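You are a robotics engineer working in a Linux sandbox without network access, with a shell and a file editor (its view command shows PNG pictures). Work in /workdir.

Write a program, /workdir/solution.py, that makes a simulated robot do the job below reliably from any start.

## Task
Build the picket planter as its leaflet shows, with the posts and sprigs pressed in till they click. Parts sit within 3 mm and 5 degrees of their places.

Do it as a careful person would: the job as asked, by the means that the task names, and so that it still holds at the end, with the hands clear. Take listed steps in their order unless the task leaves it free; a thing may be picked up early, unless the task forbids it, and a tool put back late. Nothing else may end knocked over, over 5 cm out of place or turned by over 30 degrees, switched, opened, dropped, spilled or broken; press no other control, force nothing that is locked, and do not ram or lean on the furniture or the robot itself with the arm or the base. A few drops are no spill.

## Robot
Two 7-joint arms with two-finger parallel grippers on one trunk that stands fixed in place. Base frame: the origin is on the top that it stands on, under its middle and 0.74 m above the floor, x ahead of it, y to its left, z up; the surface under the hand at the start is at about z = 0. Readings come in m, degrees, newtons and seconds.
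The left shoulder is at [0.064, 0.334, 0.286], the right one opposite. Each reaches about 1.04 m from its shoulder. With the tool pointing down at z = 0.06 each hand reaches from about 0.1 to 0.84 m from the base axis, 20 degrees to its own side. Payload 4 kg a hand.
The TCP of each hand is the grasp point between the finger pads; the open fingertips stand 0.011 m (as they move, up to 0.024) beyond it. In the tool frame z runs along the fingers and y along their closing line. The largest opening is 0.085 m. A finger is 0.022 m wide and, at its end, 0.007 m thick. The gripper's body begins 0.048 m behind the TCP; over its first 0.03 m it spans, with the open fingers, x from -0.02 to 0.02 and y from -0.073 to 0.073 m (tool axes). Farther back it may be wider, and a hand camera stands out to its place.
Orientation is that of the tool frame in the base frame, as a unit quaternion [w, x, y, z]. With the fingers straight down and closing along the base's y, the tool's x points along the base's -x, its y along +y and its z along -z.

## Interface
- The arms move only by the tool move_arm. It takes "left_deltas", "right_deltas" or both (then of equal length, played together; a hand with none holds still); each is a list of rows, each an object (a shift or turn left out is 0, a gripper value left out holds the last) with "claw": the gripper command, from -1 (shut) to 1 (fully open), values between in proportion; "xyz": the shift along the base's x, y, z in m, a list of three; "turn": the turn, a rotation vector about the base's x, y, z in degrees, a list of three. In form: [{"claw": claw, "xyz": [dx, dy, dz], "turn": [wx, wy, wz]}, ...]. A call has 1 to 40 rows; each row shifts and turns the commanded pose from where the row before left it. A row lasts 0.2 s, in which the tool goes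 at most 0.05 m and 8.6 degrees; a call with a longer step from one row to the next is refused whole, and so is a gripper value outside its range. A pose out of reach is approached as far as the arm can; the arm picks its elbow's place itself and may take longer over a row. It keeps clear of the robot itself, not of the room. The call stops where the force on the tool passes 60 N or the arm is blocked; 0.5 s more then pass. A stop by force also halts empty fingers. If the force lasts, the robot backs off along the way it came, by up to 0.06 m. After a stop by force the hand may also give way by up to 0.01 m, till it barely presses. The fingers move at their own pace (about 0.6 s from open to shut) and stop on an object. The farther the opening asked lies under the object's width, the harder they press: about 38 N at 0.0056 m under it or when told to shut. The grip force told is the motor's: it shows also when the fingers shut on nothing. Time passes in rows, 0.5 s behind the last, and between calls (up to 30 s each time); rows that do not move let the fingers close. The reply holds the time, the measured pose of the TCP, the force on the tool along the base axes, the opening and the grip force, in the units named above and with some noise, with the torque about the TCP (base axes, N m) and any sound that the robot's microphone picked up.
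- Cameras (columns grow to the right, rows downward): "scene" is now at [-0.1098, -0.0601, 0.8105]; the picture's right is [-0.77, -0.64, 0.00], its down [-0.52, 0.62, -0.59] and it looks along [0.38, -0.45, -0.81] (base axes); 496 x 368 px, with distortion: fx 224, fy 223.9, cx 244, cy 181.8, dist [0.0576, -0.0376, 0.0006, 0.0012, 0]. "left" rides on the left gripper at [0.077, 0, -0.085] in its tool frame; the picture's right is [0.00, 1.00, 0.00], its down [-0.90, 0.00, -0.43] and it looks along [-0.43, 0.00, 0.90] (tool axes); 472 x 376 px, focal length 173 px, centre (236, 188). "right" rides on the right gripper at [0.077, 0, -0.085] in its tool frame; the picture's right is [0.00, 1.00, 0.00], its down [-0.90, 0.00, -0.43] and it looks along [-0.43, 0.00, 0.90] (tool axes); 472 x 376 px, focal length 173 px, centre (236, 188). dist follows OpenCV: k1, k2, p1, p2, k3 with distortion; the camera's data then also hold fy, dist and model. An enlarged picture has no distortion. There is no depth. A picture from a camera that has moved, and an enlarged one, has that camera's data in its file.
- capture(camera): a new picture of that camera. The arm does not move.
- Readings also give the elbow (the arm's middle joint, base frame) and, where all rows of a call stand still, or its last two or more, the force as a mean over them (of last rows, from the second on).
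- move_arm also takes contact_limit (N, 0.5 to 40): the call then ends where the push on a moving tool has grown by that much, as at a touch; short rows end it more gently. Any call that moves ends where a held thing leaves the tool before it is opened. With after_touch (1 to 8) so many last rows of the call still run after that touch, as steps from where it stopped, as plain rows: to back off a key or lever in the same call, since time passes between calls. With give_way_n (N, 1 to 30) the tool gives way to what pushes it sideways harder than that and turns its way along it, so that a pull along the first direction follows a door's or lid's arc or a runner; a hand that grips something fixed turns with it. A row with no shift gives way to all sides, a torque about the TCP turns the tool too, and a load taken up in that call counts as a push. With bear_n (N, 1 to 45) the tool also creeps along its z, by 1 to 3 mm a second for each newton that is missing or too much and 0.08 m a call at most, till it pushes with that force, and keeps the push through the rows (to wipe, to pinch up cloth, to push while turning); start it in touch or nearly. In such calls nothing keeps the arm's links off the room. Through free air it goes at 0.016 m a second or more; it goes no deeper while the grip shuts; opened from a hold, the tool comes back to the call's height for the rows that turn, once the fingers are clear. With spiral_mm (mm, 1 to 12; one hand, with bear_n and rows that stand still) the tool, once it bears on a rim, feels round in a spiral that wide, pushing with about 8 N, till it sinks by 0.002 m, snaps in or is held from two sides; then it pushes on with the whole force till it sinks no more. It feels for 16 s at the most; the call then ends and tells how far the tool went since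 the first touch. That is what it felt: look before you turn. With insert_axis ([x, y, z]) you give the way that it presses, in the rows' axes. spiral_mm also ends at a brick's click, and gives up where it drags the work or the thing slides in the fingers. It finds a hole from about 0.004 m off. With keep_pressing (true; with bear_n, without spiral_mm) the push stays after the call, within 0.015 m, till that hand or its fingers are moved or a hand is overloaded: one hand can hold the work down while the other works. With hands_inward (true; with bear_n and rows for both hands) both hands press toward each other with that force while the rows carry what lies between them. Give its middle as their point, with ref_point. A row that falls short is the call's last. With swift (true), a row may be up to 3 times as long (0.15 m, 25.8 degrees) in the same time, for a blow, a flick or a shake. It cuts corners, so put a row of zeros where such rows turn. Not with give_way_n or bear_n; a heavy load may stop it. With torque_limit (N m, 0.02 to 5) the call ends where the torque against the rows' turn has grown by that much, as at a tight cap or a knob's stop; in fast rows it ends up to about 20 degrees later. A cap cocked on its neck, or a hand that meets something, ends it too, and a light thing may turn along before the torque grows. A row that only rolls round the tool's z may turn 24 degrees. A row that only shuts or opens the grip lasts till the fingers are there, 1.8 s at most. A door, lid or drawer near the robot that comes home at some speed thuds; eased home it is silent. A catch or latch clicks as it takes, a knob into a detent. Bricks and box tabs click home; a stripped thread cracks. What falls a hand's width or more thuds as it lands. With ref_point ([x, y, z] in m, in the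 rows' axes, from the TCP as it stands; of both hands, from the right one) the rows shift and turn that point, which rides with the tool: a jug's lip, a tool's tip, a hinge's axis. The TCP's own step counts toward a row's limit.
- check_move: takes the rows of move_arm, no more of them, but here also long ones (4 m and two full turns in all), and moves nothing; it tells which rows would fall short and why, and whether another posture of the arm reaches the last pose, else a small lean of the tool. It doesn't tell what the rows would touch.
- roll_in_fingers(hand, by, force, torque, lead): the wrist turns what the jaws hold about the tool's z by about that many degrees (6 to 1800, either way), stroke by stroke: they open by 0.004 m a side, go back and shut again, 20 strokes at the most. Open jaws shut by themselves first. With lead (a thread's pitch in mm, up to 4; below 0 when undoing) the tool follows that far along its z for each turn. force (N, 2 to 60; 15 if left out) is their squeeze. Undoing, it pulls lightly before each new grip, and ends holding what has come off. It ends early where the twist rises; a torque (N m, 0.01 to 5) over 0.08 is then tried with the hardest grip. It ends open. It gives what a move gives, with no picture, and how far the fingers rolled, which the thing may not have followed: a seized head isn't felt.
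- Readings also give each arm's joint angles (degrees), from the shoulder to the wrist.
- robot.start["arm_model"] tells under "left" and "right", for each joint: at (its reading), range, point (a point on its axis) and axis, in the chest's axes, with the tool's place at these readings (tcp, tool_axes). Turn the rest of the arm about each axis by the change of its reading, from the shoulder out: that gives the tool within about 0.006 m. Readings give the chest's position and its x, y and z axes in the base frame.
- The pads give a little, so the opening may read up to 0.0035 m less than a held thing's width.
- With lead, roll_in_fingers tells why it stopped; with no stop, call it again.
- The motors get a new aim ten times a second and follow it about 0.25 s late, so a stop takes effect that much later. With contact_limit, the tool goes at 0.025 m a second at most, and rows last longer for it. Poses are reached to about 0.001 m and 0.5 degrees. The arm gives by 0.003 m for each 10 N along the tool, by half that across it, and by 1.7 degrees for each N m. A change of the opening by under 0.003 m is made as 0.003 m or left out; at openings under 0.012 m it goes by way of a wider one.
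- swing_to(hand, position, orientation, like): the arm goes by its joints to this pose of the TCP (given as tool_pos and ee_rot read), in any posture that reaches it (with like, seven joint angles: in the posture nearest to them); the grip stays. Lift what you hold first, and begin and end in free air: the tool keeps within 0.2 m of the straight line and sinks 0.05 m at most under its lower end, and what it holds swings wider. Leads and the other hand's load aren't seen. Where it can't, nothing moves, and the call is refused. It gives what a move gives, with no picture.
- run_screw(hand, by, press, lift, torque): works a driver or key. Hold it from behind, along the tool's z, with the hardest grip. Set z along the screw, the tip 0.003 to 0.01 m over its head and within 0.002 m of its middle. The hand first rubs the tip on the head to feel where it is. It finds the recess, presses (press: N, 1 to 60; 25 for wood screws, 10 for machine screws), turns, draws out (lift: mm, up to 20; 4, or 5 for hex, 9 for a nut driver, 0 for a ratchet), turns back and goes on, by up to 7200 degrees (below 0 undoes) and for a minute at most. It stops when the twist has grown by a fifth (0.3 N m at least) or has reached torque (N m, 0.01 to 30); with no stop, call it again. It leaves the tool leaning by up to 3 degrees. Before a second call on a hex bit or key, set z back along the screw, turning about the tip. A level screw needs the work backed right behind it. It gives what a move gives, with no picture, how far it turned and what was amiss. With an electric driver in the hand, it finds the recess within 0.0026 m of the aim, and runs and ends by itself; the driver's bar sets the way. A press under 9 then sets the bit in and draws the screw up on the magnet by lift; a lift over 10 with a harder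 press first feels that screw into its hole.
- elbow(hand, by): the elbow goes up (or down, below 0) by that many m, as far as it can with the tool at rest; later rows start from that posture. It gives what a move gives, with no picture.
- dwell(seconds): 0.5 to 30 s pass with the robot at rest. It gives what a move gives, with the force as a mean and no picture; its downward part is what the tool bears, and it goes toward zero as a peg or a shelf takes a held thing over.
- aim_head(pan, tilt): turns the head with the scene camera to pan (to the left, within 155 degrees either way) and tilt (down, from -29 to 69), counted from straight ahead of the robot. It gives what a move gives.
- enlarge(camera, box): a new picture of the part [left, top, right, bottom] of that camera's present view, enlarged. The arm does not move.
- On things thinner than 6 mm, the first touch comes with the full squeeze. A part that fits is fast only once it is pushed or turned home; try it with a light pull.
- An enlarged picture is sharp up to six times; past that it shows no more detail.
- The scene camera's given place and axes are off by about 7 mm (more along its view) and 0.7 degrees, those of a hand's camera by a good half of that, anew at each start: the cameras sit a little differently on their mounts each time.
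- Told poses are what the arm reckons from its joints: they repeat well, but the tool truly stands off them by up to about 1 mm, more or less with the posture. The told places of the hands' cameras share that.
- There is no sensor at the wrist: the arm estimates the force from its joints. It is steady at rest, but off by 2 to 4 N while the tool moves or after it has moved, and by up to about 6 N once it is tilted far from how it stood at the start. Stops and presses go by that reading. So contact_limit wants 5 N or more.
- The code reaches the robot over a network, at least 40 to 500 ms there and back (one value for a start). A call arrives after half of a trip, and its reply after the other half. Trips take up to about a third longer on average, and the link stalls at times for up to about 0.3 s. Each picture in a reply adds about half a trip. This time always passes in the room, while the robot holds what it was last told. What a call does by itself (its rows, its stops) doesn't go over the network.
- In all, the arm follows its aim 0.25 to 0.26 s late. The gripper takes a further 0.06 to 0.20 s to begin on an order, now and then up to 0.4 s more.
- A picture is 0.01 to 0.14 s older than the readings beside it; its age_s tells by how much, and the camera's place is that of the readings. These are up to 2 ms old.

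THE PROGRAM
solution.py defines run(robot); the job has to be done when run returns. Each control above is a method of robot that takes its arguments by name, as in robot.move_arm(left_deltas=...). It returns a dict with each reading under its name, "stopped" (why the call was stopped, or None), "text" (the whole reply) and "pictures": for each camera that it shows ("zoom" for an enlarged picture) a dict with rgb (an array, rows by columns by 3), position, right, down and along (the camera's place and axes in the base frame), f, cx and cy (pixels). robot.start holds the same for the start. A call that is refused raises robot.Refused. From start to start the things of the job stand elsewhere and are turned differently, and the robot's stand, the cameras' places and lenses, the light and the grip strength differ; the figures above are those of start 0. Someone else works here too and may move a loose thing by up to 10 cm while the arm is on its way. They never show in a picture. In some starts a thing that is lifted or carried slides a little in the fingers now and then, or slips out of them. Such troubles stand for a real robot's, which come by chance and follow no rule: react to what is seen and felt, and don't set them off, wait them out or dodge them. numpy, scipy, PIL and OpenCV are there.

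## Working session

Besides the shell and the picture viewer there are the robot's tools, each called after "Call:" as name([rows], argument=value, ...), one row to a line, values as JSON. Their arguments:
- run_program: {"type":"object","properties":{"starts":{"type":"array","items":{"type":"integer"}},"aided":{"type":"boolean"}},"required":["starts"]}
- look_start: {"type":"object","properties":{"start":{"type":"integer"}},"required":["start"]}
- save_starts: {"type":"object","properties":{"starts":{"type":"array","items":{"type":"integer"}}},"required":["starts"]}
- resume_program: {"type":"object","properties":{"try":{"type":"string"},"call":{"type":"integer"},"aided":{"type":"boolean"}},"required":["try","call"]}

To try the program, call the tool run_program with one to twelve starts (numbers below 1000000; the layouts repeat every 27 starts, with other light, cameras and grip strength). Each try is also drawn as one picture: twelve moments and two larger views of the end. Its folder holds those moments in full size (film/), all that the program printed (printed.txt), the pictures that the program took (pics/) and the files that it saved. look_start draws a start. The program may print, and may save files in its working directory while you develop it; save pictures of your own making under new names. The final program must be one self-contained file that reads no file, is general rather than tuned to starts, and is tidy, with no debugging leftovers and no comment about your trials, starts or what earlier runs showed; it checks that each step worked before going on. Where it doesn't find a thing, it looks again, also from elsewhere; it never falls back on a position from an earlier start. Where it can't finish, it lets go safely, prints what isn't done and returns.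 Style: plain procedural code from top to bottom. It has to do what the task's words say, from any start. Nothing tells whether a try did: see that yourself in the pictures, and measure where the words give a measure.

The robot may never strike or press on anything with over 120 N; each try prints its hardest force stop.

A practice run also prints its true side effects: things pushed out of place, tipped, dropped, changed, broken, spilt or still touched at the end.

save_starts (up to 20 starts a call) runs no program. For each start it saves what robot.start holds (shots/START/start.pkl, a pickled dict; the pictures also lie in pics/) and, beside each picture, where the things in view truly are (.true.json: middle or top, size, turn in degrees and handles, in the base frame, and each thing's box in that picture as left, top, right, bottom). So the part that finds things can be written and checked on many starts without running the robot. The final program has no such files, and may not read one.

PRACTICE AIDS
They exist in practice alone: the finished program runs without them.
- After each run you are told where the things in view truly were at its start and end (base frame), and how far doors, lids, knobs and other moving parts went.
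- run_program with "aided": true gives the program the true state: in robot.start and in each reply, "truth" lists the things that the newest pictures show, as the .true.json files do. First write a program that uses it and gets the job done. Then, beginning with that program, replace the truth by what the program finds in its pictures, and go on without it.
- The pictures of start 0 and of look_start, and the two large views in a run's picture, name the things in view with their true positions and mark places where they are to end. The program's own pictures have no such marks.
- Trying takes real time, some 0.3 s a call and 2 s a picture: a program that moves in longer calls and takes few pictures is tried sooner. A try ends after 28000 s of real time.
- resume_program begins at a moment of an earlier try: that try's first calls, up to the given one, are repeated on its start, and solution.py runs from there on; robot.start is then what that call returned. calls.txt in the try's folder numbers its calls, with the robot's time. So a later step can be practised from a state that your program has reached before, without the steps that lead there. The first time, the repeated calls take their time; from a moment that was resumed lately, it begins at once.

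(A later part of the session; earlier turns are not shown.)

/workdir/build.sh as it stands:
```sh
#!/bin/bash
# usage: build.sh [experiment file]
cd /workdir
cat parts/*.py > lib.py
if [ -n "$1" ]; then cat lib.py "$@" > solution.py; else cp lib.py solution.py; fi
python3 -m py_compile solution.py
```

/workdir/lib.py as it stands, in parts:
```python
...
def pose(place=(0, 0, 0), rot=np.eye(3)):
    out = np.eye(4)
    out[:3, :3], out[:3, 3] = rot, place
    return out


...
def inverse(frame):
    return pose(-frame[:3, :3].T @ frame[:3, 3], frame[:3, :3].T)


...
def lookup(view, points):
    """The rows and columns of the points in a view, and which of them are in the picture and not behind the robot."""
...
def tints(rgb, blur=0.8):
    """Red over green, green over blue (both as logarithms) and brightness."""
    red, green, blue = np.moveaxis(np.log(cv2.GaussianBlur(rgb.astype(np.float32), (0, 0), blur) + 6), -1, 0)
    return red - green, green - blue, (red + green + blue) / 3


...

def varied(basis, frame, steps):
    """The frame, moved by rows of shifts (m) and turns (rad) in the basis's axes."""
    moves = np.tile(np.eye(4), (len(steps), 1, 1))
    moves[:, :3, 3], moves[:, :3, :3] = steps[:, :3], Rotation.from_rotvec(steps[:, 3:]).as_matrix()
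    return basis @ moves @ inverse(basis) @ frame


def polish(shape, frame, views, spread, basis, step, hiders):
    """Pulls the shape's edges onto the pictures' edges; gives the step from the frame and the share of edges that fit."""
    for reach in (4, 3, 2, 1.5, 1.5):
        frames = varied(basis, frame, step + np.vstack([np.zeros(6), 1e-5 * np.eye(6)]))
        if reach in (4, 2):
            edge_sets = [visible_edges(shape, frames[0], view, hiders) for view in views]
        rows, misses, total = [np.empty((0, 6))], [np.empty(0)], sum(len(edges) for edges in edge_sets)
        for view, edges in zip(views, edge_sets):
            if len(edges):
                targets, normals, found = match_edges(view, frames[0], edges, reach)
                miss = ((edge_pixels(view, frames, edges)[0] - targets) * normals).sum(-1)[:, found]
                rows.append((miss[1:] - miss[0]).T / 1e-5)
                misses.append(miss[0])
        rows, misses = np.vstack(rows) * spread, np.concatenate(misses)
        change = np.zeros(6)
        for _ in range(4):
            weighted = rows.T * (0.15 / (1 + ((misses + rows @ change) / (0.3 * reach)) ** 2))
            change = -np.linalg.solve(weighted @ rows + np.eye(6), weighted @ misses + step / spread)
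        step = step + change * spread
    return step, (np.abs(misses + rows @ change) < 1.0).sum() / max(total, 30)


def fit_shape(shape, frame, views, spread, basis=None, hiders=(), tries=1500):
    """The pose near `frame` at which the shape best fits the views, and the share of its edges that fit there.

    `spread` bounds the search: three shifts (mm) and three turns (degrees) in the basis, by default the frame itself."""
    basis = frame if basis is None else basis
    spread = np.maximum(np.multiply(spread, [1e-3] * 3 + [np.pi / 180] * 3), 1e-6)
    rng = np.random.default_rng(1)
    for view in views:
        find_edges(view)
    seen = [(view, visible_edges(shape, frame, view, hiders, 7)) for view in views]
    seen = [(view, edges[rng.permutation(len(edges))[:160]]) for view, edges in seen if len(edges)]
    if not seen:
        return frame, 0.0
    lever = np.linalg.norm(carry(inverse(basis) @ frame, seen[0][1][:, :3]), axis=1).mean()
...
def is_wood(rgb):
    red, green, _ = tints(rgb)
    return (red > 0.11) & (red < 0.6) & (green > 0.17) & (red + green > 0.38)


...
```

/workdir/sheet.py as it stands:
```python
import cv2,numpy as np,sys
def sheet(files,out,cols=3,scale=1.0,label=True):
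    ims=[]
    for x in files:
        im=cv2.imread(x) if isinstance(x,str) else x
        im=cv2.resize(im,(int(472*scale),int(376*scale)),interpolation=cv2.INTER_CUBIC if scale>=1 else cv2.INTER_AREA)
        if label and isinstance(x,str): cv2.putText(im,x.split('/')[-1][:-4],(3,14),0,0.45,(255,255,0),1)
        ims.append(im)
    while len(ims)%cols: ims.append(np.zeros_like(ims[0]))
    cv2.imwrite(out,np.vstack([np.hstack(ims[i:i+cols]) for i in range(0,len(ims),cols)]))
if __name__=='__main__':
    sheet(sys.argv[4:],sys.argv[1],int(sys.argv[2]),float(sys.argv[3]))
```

Call:
run_program(starts=[6,7,9,13,19,21,23,26], aided=true)

```text
start 6: the program ran to its end; ended at 74 s after 29 calls; force stops 0; side effects: none; picture: runs/014_start6/film.png
truly, at the start (base frame, m): planter base middle [0.279, -0.121, 0.026], turned -175.0 degrees; fence panel middle [0.319, 0.083, 0.053], turned -92.0 degrees; fence panel middle [0.369, 0.081, 0.053], turned -92.0 degrees; fence panel middle [0.419, 0.079, 0.053], turned -92.0 degrees; fence panel middle [0.469, 0.077, 0.053], turned -92.0 degrees; corner post middle [0.266, 0.148, 0.058], turned -92.0 degrees; corner post middle [0.265, 0.106, 0.058], turned -92.0 degrees; corner post middle [0.263, 0.064, 0.058], turned -92.0 degrees; corner post middle [0.262, 0.022, 0.058], turned -92.0 degrees; tall mandarin sprig middle [0.499, -0.335, 0.017], turned -18.0 degrees; blossom sprig middle [0.144, -0.322, 0.017], turned 165.0 degrees; blossom sprig middle [0.021, -0.143, 0.018], turned 170.0 degrees; short mandarin sprig middle [0.488, -0.158, 0.025], turned 137.0 degrees; short mandarin sprig middle [0.465, -0.117, 0.025], turned -31.0 degrees; short mandarin sprig middle [0.186, -0.405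, 0.025], turned -81.0 degrees; short mandarin sprig middle [0.227, -0.454, 0.025], turned -97.0 degrees
truly, at the end (base frame, m): planter base middle [0.279, -0.121, 0.026], turned -175.0 degrees; fence panel middle [0.319, 0.083, 0.053], turned -92.0 degrees; fence panel middle [0.369, 0.081, 0.053], turned -92.0 degrees; fence panel middle [0.419, 0.079, 0.053], turned -92.0 degrees; fence panel middle [0.469, 0.077, 0.053], turned -92.0 degrees; corner post middle [0.266, 0.148, 0.058], turned -92.0 degrees; corner post middle [0.265, 0.106, 0.058], turned -92.0 degrees; corner post middle [0.263, 0.064, 0.058], turned -92.0 degrees; corner post middle [0.262, 0.022, 0.058], turned -92.0 degrees; tall mandarin sprig middle [0.499, -0.335, 0.017], turned -18.0 degrees; blossom sprig middle [0.144, -0.322, 0.017], turned 165.0 degrees; blossom sprig middle [0.021, -0.143, 0.018], turned 170.0 degrees; short mandarin sprig middle [0.488, -0.158, 0.025], turned 137.0 degrees; short mandarin sprig middle [0.465, -0.117, 0.025], turned -31.0 degrees; short mandarin sprig middle [0.186, -0.405, 0.025], turned -81.0 degrees; short mandarin sprig middle [0.227, -0.454, 0.025], turned -97.0 degrees

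start 7: the program ran to its end; ended at 76 s after 29 calls; force stops 0; side effects: none; picture: runs/014_start7/film.png
truly, at the start (base frame, m): planter base middle [0.271, -0.115, 0.026], turned -85.0 degrees; fence panel middle [0.226, 0.08, 0.053], turned -86.0 degrees; fence panel middle [0.275, 0.083, 0.053], turned -86.0 degrees; fence panel middle [0.325, 0.087, 0.053], turned -86.0 degrees; fence panel middle [0.375, 0.09, 0.053], turned -86.0 degrees; corner post middle [0.166, 0.139, 0.058], turned -86.0 degrees; corner post middle [0.169, 0.097, 0.058], turned -86.0 degrees; corner post middle [0.172, 0.055, 0.058], turned -86.0 degrees; corner post middle [0.175, 0.013, 0.058], turned -86.0 degrees; tall mandarin sprig middle [0.496, -0.253, 0.027], turned 133.0 degrees; blossom sprig middle [0.278, -0.397, 0.017], turned 87.0 degrees; blossom sprig middle [0.486, -0.178, 0.017], turned -171.0 degrees; short mandarin sprig middle [0.156, -0.122, 0.025], turned 2.0 degrees; short mandarin sprig middle [0.115, -0.214, 0.025], turned -100.0 degrees; short mandarin sprig middle [0.196, -0.422, 0.025], turned 70.0 degrees; short mandarin sprig middle [0.517, -0.363, 0.025], turned -38.0 degrees
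truly, at the end (base frame, m): planter base middle [0.271, -0.115, 0.026], turned -85.0 degrees; fence panel middle [0.226, 0.08, 0.053], turned -86.0 degrees; fence panel middle [0.275, 0.083, 0.053], turned -86.0 degrees; fence panel middle [0.325, 0.087, 0.053], turned -86.0 degrees; fence panel middle [0.375, 0.09, 0.053], turned -86.0 degrees; corner post middle [0.166, 0.139, 0.058], turned -86.0 degrees; corner post middle [0.169, 0.097, 0.058], turned -86.0 degrees; corner post middle [0.172, 0.055, 0.058], turned -86.0 degrees; corner post middle [0.175, 0.013, 0.058], turned -86.0 degrees; tall mandarin sprig middle [0.496, -0.253, 0.027], turned 133.0 degrees; blossom sprig middle [0.278, -0.397, 0.017], turned 87.0 degrees; blossom sprig middle [0.486, -0.178, 0.017], turned -171.0 degrees; short mandarin sprig middle [0.156, -0.122, 0.025], turned 2.0 degrees; short mandarin sprig middle [0.115, -0.214, 0.025], turned -100.0 degrees; short mandarin sprig middle [0.196, -0.422, 0.025], turned 70.0 degrees; short mandarin sprig middle [0.517, -0.363, 0.025], turned -38.0 degrees

start 9: the program ran to its end; ended at 75 s after 28 calls; force stops 0; side effects: none; picture: runs/014_start9/film.png
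truly, at the start (base frame, m): planter base middle [0.241, -0.115, 0.026], turned -92.0 degrees; fence panel middle [0.226, 0.1, 0.053], turned -92.0 degrees; fence panel middle [0.276, 0.098, 0.053], turned -92.0 degrees; fence panel middle [0.326, 0.097, 0.053], turned -92.0 degrees; fence panel middle [0.376, 0.096, 0.053], turned -92.0 degrees; corner post middle [0.173, 0.165, 0.058], turned -92.0 degrees; corner post middle [0.172, 0.123, 0.058], turned -92.0 degrees; corner post middle [0.171, 0.081, 0.058], turned -92.0 degrees; corner post middle [0.169, 0.039, 0.058], turned -92.0 degrees; tall mandarin sprig middle [0.443, -0.229, 0.017], turned -155.0 degrees; blossom sprig middle [0.212, -0.42, 0.018], turned -59.0 degrees; blossom sprig middle [0.447, -0.437, 0.017], turned -88.0 degrees; short mandarin sprig middle [0.232, -0.271, 0.086], turned 89.0 degrees; short mandarin sprig middle [0.347, -0.379, 0.029], turned -8.0 degrees; short mandarin sprig middle [0.384, -0.088, 0.025], turned 165.0 degrees; short mandarin sprig middle [0.492, -0.157, 0.025], turned 155.0 degrees
truly, at the end (base frame, m): planter base middle [0.241, -0.115, 0.026], turned -92.0 degrees; fence panel middle [0.226, 0.1, 0.053], turned -92.0 degrees; fence panel middle [0.276, 0.098, 0.053], turned -92.0 degrees; fence panel middle [0.326, 0.097, 0.053], turned -92.0 degrees; fence panel middle [0.376, 0.096, 0.053], turned -92.0 degrees; corner post middle [0.173, 0.165, 0.058], turned -92.0 degrees; corner post middle [0.172, 0.123, 0.058], turned -92.0 degrees; corner post middle [0.171, 0.081, 0.058], turned -92.0 degrees; corner post middle [0.169, 0.039, 0.058], turned -92.0 degrees; tall mandarin sprig middle [0.443, -0.229, 0.017], turned -155.0 degrees; blossom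 sprig middle [0.212, -0.42, 0.018], turned -59.0 degrees; blossom sprig middle [0.447, -0.437, 0.017], turned -88.0 degrees; short mandarin sprig middle [0.232, -0.271, 0.086], turned 89.0 degrees; short mandarin sprig middle [0.347, -0.379, 0.029], turned -8.0 degrees; short mandarin sprig middle [0.384, -0.088, 0.025], turned 165.0 degrees; short mandarin sprig middle [0.492, -0.157, 0.025], turned 155.0 degrees

start 13: the program ran to its end; ended at 84 s after 27 calls; force stops 0; side effects: none; picture: runs/014_start13/film.png
truly, at the start (base frame, m): planter base middle [0.172, -0.068, 0.026], turned -89.0 degrees; fence panel middle [0.3, 0.129, 0.053], turned -88.0 degrees; fence panel middle [0.35, 0.13, 0.053], turned -88.0 degrees; fence panel middle [0.4, 0.131, 0.053], turned -88.0 degrees; fence panel middle [0.45, 0.133, 0.053], turned -88.0 degrees; corner post middle [0.244, 0.19, 0.058], turned -88.0 degrees; corner post middle [0.245, 0.148, 0.058], turned -88.0 degrees; corner post middle [0.246, 0.106, 0.058], turned -88.0 degrees; corner post middle [0.247, 0.064, 0.058], turned -88.0 degrees; tall mandarin sprig middle [0.332, -0.07, 0.024], turned 119.0 degrees; blossom sprig middle [0.107, -0.181, 0.017], turned 107.0 degrees; blossom sprig middle [0.23, -0.413, 0.018], turned -91.0 degrees; short mandarin sprig middle [0.364, -0.362, 0.025], turned 109.0 degrees; short mandarin sprig middle [0.372, -0.161, 0.027], turned 118.0 degrees; short mandarin sprig middle [0.502, -0.107, 0.025], turned 117.0 degrees; short mandarin sprig middle [0.47, -0.372, 0.025], turned 119.0 degrees
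truly, at the end (base frame, m): planter base middle [0.172, -0.068, 0.026], turned -89.0 degrees; fence panel middle [0.3, 0.129, 0.053], turned -88.0 degrees; fence panel middle [0.35, 0.13, 0.053], turned -88.0 degrees; fence panel middle [0.4, 0.131, 0.053], turned -88.0 degrees; fence panel middle [0.45, 0.133, 0.053], turned -88.0 degrees; corner post middle [0.244, 0.19, 0.058], turned -88.0 degrees; corner post middle [0.245, 0.148, 0.058], turned -88.0 degrees; corner post middle [0.246, 0.106, 0.058], turned -88.0 degrees; corner post middle [0.247, 0.064, 0.058], turned -88.0 degrees; tall mandarin sprig middle [0.332, -0.07, 0.024], turned 119.0 degrees; blossom sprig middle [0.107, -0.181, 0.017], turned 107.0 degrees; blossom sprig middle [0.23, -0.413, 0.018], turned -91.0 degrees; short mandarin sprig middle [0.364, -0.362, 0.025], turned 109.0 degrees; short mandarin sprig middle [0.372, -0.161, 0.027], turned 118.0 degrees; short mandarin sprig middle [0.502, -0.107, 0.025], turned 117.0 degrees; short mandarin sprig middle [0.47, -0.372, 0.025], turned 119.0 degrees

start 19: the program ran to its end; ended at 69 s after 28 calls; force stops 0; side effects: none; picture: runs/014_start19/film.png
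truly, at the start (base frame, m): planter base middle [0.217, -0.367, 0.026], turned -90.0 degrees; fence panel middle [0.23, -0.175, 0.053], turned -88.0 degrees; fence panel middle [0.28, -0.173, 0.053], turned -88.0 degrees; fence panel middle [0.33, -0.171, 0.053], turned -88.0 degrees; fence panel middle [0.38, -0.169, 0.053], turned -88.0 degrees; corner post middle [0.172, -0.114, 0.058], turned -88.0 degrees; corner post middle [0.174, -0.156, 0.058], turned -88.0 degrees; corner post middle [0.176, -0.198, 0.058], turned -88.0 degrees; corner post middle [0.177, -0.24, 0.058], turned -88.0 degrees; tall mandarin sprig middle [0.335, -0.525, 0.105], turned 90.0 degrees; blossom sprig middle [0.031, -0.598, 0.018], turned -152.0 degrees; blossom sprig middle [0.168, -0.457, 0.033], turned 23.0 degrees; short mandarin sprig middle [0.216, -0.658, 0.025], turned 68.0 degrees; short mandarin sprig middle [0.4, -0.369, 0.025], turned 126.0 degrees; short mandarin sprig middle [0.064, -0.419, 0.019], turned 113.0 degrees; short mandarin sprig middle [0.461, -0.629, 0.025], turned -8.0 degrees
truly, at the end (base frame, m): planter base middle [0.217, -0.367, 0.026], turned -90.0 degrees; fence panel middle [0.23, -0.175, 0.053], turned -88.0 degrees; fence panel middle [0.28, -0.173, 0.053], turned -88.0 degrees; fence panel middle [0.33, -0.171, 0.053], turned -88.0 degrees; fence panel middle [0.38, -0.169, 0.053], turned -88.0 degrees; corner post middle [0.172, -0.114, 0.058], turned -88.0 degrees; corner post middle [0.174, -0.156, 0.058], turned -88.0 degrees; corner post middle [0.176, -0.198, 0.058], turned -88.0 degrees; corner post middle [0.177, -0.24, 0.058], turned -88.0 degrees; tall mandarin sprig middle [0.335, -0.525, 0.105], turned 90.0 degrees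; blossom sprig middle [0.031, -0.598, 0.018], turned -152.0 degrees; blossom sprig middle [0.168, -0.457, 0.033], turned 23.0 degrees; short mandarin sprig middle [0.216, -0.658, 0.025], turned 68.0 degrees; short mandarin sprig middle [0.4, -0.369, 0.025], turned 126.0 degrees; short mandarin sprig middle [0.064, -0.419, 0.019], turned 113.0 degrees; short mandarin sprig middle [0.461, -0.629, 0.025], turned -8.0 degrees

start 21: the program ran to its end; ended at 68 s after 27 calls; force stops 0; side effects: none; picture: runs/014_start21/film.png
truly, at the start (base frame, m): planter base middle [0.238, -0.316, 0.026], turned -96.0 degrees; fence panel middle [0.3, -0.114, 0.053], turned -86.0 degrees; fence panel middle [0.35, -0.111, 0.053], turned -86.0 degrees; fence panel middle [0.4, -0.108, 0.053], turned -86.0 degrees; fence panel middle [0.449, -0.105, 0.053], turned -86.0 degrees; corner post middle [0.241, -0.055, 0.058], turned -86.0 degrees; corner post middle [0.243, -0.097, 0.058], turned -86.0 degrees; corner post middle [0.246, -0.139, 0.058], turned -86.0 degrees; corner post middle [0.249, -0.181, 0.058], turned -86.0 degrees; tall mandarin sprig middle [0.47, -0.364, 0.017], turned -43.0 degrees; blossom sprig middle [0.497, -0.45, 0.027], turned 129.0 degrees; blossom sprig middle [0.516, -0.381, 0.018], turned -73.0 degrees; short mandarin sprig middle [0.445, -0.606, 0.025], turned -63.0 degrees; short mandarin sprig middle [0.125, -0.582, 0.025], turned 59.0 degrees; short mandarin sprig middle [0.185, -0.47, 0.029], turned -74.0 degrees; short mandarin sprig middle [0.475, -0.227, 0.025], turned 21.0 degrees
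truly, at the end (base frame, m): planter base middle [0.238, -0.316, 0.026], turned -96.0 degrees; fence panel middle [0.3, -0.114, 0.053], turned -86.0 degrees; fence panel middle [0.35, -0.111, 0.053], turned -86.0 degrees; fence panel middle [0.4, -0.108, 0.053], turned -86.0 degrees; fence panel middle [0.449, -0.105, 0.053], turned -86.0 degrees; corner post middle [0.241, -0.055, 0.058], turned -86.0 degrees; corner post middle [0.243, -0.097, 0.058], turned -86.0 degrees; corner post middle [0.246, -0.139, 0.058], turned -86.0 degrees; corner post middle [0.249, -0.181, 0.058], turned -86.0 degrees; tall mandarin sprig middle [0.47, -0.364, 0.017], turned -43.0 degrees; blossom sprig middle [0.497, -0.45, 0.027], turned 129.0 degrees; blossom sprig middle [0.516, -0.381, 0.018], turned -73.0 degrees; short mandarin sprig middle [0.445, -0.606, 0.025], turned -63.0 degrees; short mandarin sprig middle [0.125, -0.582, 0.025], turned 59.0 degrees; short mandarin sprig middle [0.185, -0.47, 0.029], turned -74.0 degrees; short mandarin sprig middle [0.475, -0.227, 0.025], turned 21.0 degrees

start 23: the program ran to its end; ended at 68 s after 29 calls; force stops 0; side effects: none; picture: runs/014_start23/film.png
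truly, at the start (base frame, m): planter base middle [0.249, -0.323, 0.026], turned -168.0 degrees; fence panel middle [0.203, -0.118, 0.053], turned -92.0 degrees; fence panel middle [0.253, -0.12, 0.053], turned -92.0 degrees; fence panel middle [0.303, -0.122, 0.053], turned -92.0 degrees; fence panel middle [0.353, -0.123, 0.053], turned -92.0 degrees; corner post middle [0.15, -0.054, 0.058], turned -92.0 degrees; corner post middle [0.149, -0.096, 0.058], turned -92.0 degrees; corner post middle [0.147, -0.138, 0.058], turned -92.0 degrees; corner post middle [0.146, -0.18, 0.058], turned -92.0 degrees; tall mandarin sprig middle [0.508, -0.444, 0.017], turned -17.0 degrees; blossom sprig middle [0.078, -0.563, 0.018], turned -124.0 degrees; blossom sprig middle [0.315, -0.475, 0.089], turned 90.0 degrees; short mandarin sprig middle [0.51, -0.552, 0.025], turned -36.0 degrees; short mandarin sprig middle [0.28, -0.545, 0.086], turned 90.0 degrees; short mandarin sprig middle [0.484, -0.314, 0.025], turned -45.0 degrees; short mandarin sprig middle [0.335, -0.637, 0.025], turned -114.0 degrees
truly, at the end (base frame, m): planter base middle [0.249, -0.323, 0.026], turned -168.0 degrees; fence panel middle [0.203, -0.118, 0.053], turned -92.0 degrees; fence panel middle [0.253, -0.12, 0.053], turned -92.0 degrees; fence panel middle [0.303, -0.122, 0.053], turned -92.0 degrees; fence panel middle [0.353, -0.123, 0.053], turned -92.0 degrees; corner post middle [0.15, -0.054, 0.058], turned -92.0 degrees; corner post middle [0.149, -0.096, 0.058], turned -92.0 degrees; corner post middle [0.147, -0.138, 0.058], turned -92.0 degrees; corner post middle [0.146, -0.18, 0.058], turned -92.0 degrees; tall mandarin sprig middle [0.508, -0.444, 0.017], turned -17.0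 degrees; blossom sprig middle [0.078, -0.563, 0.018], turned -124.0 degrees; blossom sprig middle [0.315, -0.475, 0.089], turned 90.0 degrees; short mandarin sprig middle [0.51, -0.552, 0.025], turned -36.0 degrees; short mandarin sprig middle [0.28, -0.545, 0.086], turned 90.0 degrees; short mandarin sprig middle [0.484, -0.314, 0.025], turned -45.0 degrees; short mandarin sprig middle [0.335, -0.637, 0.025], turned -114.0 degrees

start 26: the program ran to its end; ended at 56 s after 27 calls; force stops 0; side effects: none; picture: runs/014_start26/film.png
truly, at the start (base frame, m): planter base middle [0.275, -0.319, 0.026], turned -84.0 degrees; fence panel middle [0.247, -0.102, 0.053], turned -98.0 degrees; fence panel middle [0.296, -0.109, 0.053], turned -98.0 degrees; fence panel middle [0.346, -0.115, 0.053], turned -98.0 degrees; fence panel middle [0.395, -0.122, 0.053], turned -98.0 degrees; corner post middle [0.2, -0.033, 0.058], turned -98.0 degrees; corner post middle [0.195, -0.074, 0.058], turned -98.0 degrees; corner post middle [0.189, -0.116, 0.058], turned -98.0 degrees; corner post middle [0.184, -0.157, 0.058], turned -98.0 degrees; tall mandarin sprig middle [0.39, -0.643, 0.017], turned -55.0 degrees; blossom sprig middle [0.179, -0.466, 0.029], turned -60.0 degrees; blossom sprig middle [0.134, -0.642, 0.018], turned -75.0 degrees; short mandarin sprig middle [0.468, -0.635, 0.025], turned -59.0 degrees; short mandarin sprig middle [0.284, -0.623, 0.023], turned -96.0 degrees; short mandarin sprig middle [0.448, -0.326, 0.025], turned -171.0 degrees; short mandarin sprig middle [0.561, -0.529, 0.025], turned 111.0 degrees
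truly, at the end (base frame, m): planter base middle [0.275, -0.319, 0.026], turned -84.0 degrees; fence panel middle [0.247, -0.102, 0.053], turned -98.0 degrees; fence panel middle [0.296, -0.109, 0.053], turned -98.0 degrees; fence panel middle [0.346, -0.115, 0.053], turned -98.0 degrees; fence panel middle [0.395, -0.122, 0.053], turned -98.0 degrees; corner post middle [0.2, -0.033, 0.058], turned -98.0 degrees; corner post middle [0.195, -0.074, 0.058], turned -98.0 degrees; corner post middle [0.189, -0.116, 0.058], turned -98.0 degrees; corner post middle [0.184, -0.157, 0.058], turned -98.0 degrees; tall mandarin sprig middle [0.39, -0.643, 0.017], turned -55.0 degrees; blossom sprig middle [0.179, -0.466, 0.029], turned -60.0 degrees; short mandarin sprig middle [0.468, -0.635, 0.025], turned -59.0 degrees; short mandarin sprig middle [0.284, -0.623, 0.023], turned -96.0 degrees; short mandarin sprig middle [0.448, -0.326, 0.025], turned -171.0 degrees; short mandarin sprig middle [0.561, -0.529, 0.025], turned 111.0 degrees; fence rack middle [0.296, -0.109, 0.01], turned -98.0 degrees
```

```bash
cd /workdir; python3 - <<'EOF'
import pickle,glob
for f in sorted(glob.glob('runs/01[34]_start*/views.pkl')):
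    D=pickle.load(open(f,'rb'))
    print(f[5:-10],round(D['edge'],3),[(t['name'],t['centre'],t['size'],t['yaw'],t['tilt']) for t in D['truth'] if not any(k in t['name'] for k in('post','panel','base','mandarin','blossom'))])
EOF
```

```text
013_start0 -0.755 []
013_start1 -0.84 []
013_start2 -0.875 []
013_start3 -0.7 []
014_start13 -0.425 []
014_start19 -0.715 []
014_start21 -0.68 []
014_start23 -0.67 []
014_start26 -0.68 []
014_start6 -0.51 []
014_start7 -0.485 []
014_start9 -0.465 []
```

```bash
cd /workdir && cat > parts/42_colour.py <<'EOF'


# ---------------------------------------------------------------- finding things by colour
# Samples are rows of x, y, z (in a thing's own frame), colour and weight.

LEAF, FRUIT, WHITE, STEM, FOAM, WOOD, NO_STEM = range(7)


def ramp(values, start, end):
    return np.clip((values - start) / (end - start), 0, 1)


def colour_masks(view):
    """For each colour, how much each pixel is like it. The table's wood tells the camera's colour cast."""
    if "colours" not in view:
        red, green, bright = tints(view["rgb"], 0.7)
        wood = is_wood(view["rgb"])
        if wood.mean() > 0.1:
            red = red - np.clip(np.median(red[wood]) - WOOD_TINT[0], -0.1, 0.1)
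            green = green - np.clip(np.median(green[wood]) - WOOD_TINT[1], -0.1, 0.1)
        stem = ramp(red, 0.2, 0.13) * ramp(red, -0.14, -0.07) * ramp(green, 0.14, 0.24)
        view["colours"] = np.float32([
            ramp(green - red, 0.65, 0.95) * ramp(red, -0.08, -0.2),
            ramp(red, 0.42, 0.55) * ramp(red + green, 1.05, 1.35),
            ramp(np.abs(red), 0.15, 0.1) * ramp(np.abs(green - 0.06), 0.24, 0.16) * ramp(bright, 3.7, 4.1),
            stem,
            ramp(red, -0.08, -0.16) * ramp(green, 0.08, 0.16) * ramp(green - red, 1.1, 0.85),
            ramp(red, 0.13, 0.2) * ramp(red, 0.55, 0.45) * ramp(green, 0.15, 0.25),
            1 - stem])
    return view["colours"]


def colour_votes(views, points, colours):
    """How well the points show their colours, as a mean over the views that see them; 0.3 where none does."""
    total, count = 0.09, 0.3
    for view in views:
        rows, columns, seen = lookup(view, points)
        total, count = total + seen * colour_masks(view)[colours, rows, columns], count + seen
    return total / count


def samples_of(colour, weight, points):
    return np.column_stack([points, np.full(len(points), colour), np.full(len(points), weight / len(points))])


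def colour_scores(views, frames, samples):
    points = samples[:, :3] @ np.swapaxes(frames[..., :3, :3], -1, -2) + frames[..., None, :3, 3]
    return colour_votes(views, points, samples[:, 3].astype(int)) @ samples[:, 4] / samples[:, 4].sum()


def varied(basis, frame, steps):
    """The frame, moved by rows of shifts (m) and turns (rad) in the basis's axes."""
    moves = np.tile(np.eye(4), (len(steps), 1, 1))
    moves[:, :3, 3], moves[:, :3, :3] = steps[:, :3], Rotation.from_rotvec(steps[:, 3:]).as_matrix()
    return basis @ moves @ inverse(basis) @ frame


def in_steps(spread):
    """Three shifts (mm) and three turns (degrees) as metres and radians."""
    return np.maximum(np.multiply(spread, [1e-3] * 3 + [np.pi / 180] * 3), 1e-6)


def climb(score, frame, spread, pivot=(0, 0, 0), tries=250):
    """The frame with the best score near the given one, by ever finer random trials, and that score."""
    rng = np.random.default_rng(2)
    for shrink in (1, 0.7, 0.45, 0.3, 0.2, 0.12):
        steps = np.vstack([np.zeros(6), rng.uniform(-1, 1, (tries, 6)) * in_steps(spread) * shrink])
        frames = varied(frame @ pose(pivot), frame, steps)
        scores = score(frames)
        frame = frames[scores.argmax()]
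    return frame, scores.max()


def peaks(grid, values, least, apart, count):
    """The places of the highest values on a grid, at some distance from each other."""
    places, values = grid[values > least], values[values > least]
    found = []
    while len(values) and len(found) < count:
        found.append(places[values.argmax()])
        far = np.linalg.norm(places - found[-1], axis=1) > apart
        places, values = places[far], values[far]
    return found
EOF
python3 - <<'EOF'
s=open('/workdir/parts/44_fit.py').read()
old=s[s.index('def varied('):s.index('def polish')]
s=s.replace(old,'').replace("spread = np.maximum(np.multiply(spread, [1e-3] * 3 + [np.pi / 180] * 3), 1e-6)","spread = in_steps(spread)")
open('/workdir/parts/44_fit.py','w').write(s)
s=open('/workdir/parts/42_colour.py').read()
s=s.replace("= range(7)\n","= range(7)\nWOOD_TINT = (0.3, 0.43)\n")
open('/workdir/parts/42_colour.py','w').write(s)
EOF
./build.sh; cat > t_col.py <<'EOF'
from lib import *
import pickle,glob,sys
from sheet import sheet
PAL=np.array([(0,200,0),(0,120,255),(255,255,255),(255,0,255),(160,160,0),(40,60,80)])
def paint(v):
    m=colour_masks(v)[:6]
    im=np.einsum('chw,ck->hwk',m,PAL).clip(0,255)
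    b=cv2.resize(v['free_range'],(472,376),interpolation=0)<1
    im[b]=im[b]*0.4+[120,0,0]
    return im.astype('u1')
if __name__=='__main__':
  ims=[]
  for f in sorted(glob.glob('runs/01[34]_start*/views.pkl')):
    D=pickle.load(open(f,'rb')); o=[]
    for k in('survey','left'):
        r=[np.median(np.array(tints(v['rgb']))[:,is_wood(v['rgb'])],axis=1) for v in D[k]]
        o+=[np.mean(r,0).round(2),np.std(r,0).round(2)]
    print(f[5:-10],*o)
    if f[14:-10] in sys.argv[1:]:
        V=[D['survey'][i] for i in (1,3,5)]+[D['left'][0]]
        ims+=[v['rgb'][:,:,::-1] for v in V]+[paint(v) for v in V]
  sheet(ims,'v/a.png',4,1.0)
EOF
python3 t_col.py 19 21
```

```text
013_start0 [0.23 0.34 4.68] [0.01 0.01 0.04] [0.24 0.38 4.52] [0.   0.01 0.05]
013_start1 [0.26 0.37 4.69] [0.01 0.01 0.03] [0.25 0.37 4.5 ] [0.01 0.01 0.02]
013_start2 [0.23 0.36 4.55] [0.01 0.01 0.04] [0.24 0.42 4.43] [0.   0.01 0.05]
013_start3 [0.22 0.33 4.64] [0.   0.01 0.05] [0.22 0.36 4.66] [0.01 0.02 0.01]
014_start13 [0.24 0.3  4.61] [0.01 0.02 0.04] [0.22 0.28 4.53] [0.   0.01 0.05]
014_start19 [0.23 0.34 4.74] [0.   0.01 0.07] [0.23 0.36 4.5 ] [0.   0.01 0.05]
014_start21 [0.21 0.31 4.68] [0.   0.01 0.07] [0.2  0.34 4.81] [0.01 0.01 0.03]
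014_start23 [0.25 0.35 4.74] [0.   0.01 0.08] [0.28 0.37 4.75] [0.01 0.01 0.02]
014_start26 [0.24 0.32 4.66] [0.   0.01 0.09] [0.26 0.33 4.87] [0.01 0.02 0.06]
014_start6 [0.19 0.32 4.62] [0.   0.01 0.06] [0.23 0.36 4.6 ] [0.01 0.01 0.07]
014_start7 [0.19 0.33 4.74] [0.   0.01 0.07] [0.25 0.38 4.62] [0.01 0.01 0.02]
014_start9 [0.2  0.26 4.74] [0.   0.01 0.08] [0.24 0.29 4.62] [0.01 0.01 0.08]
```

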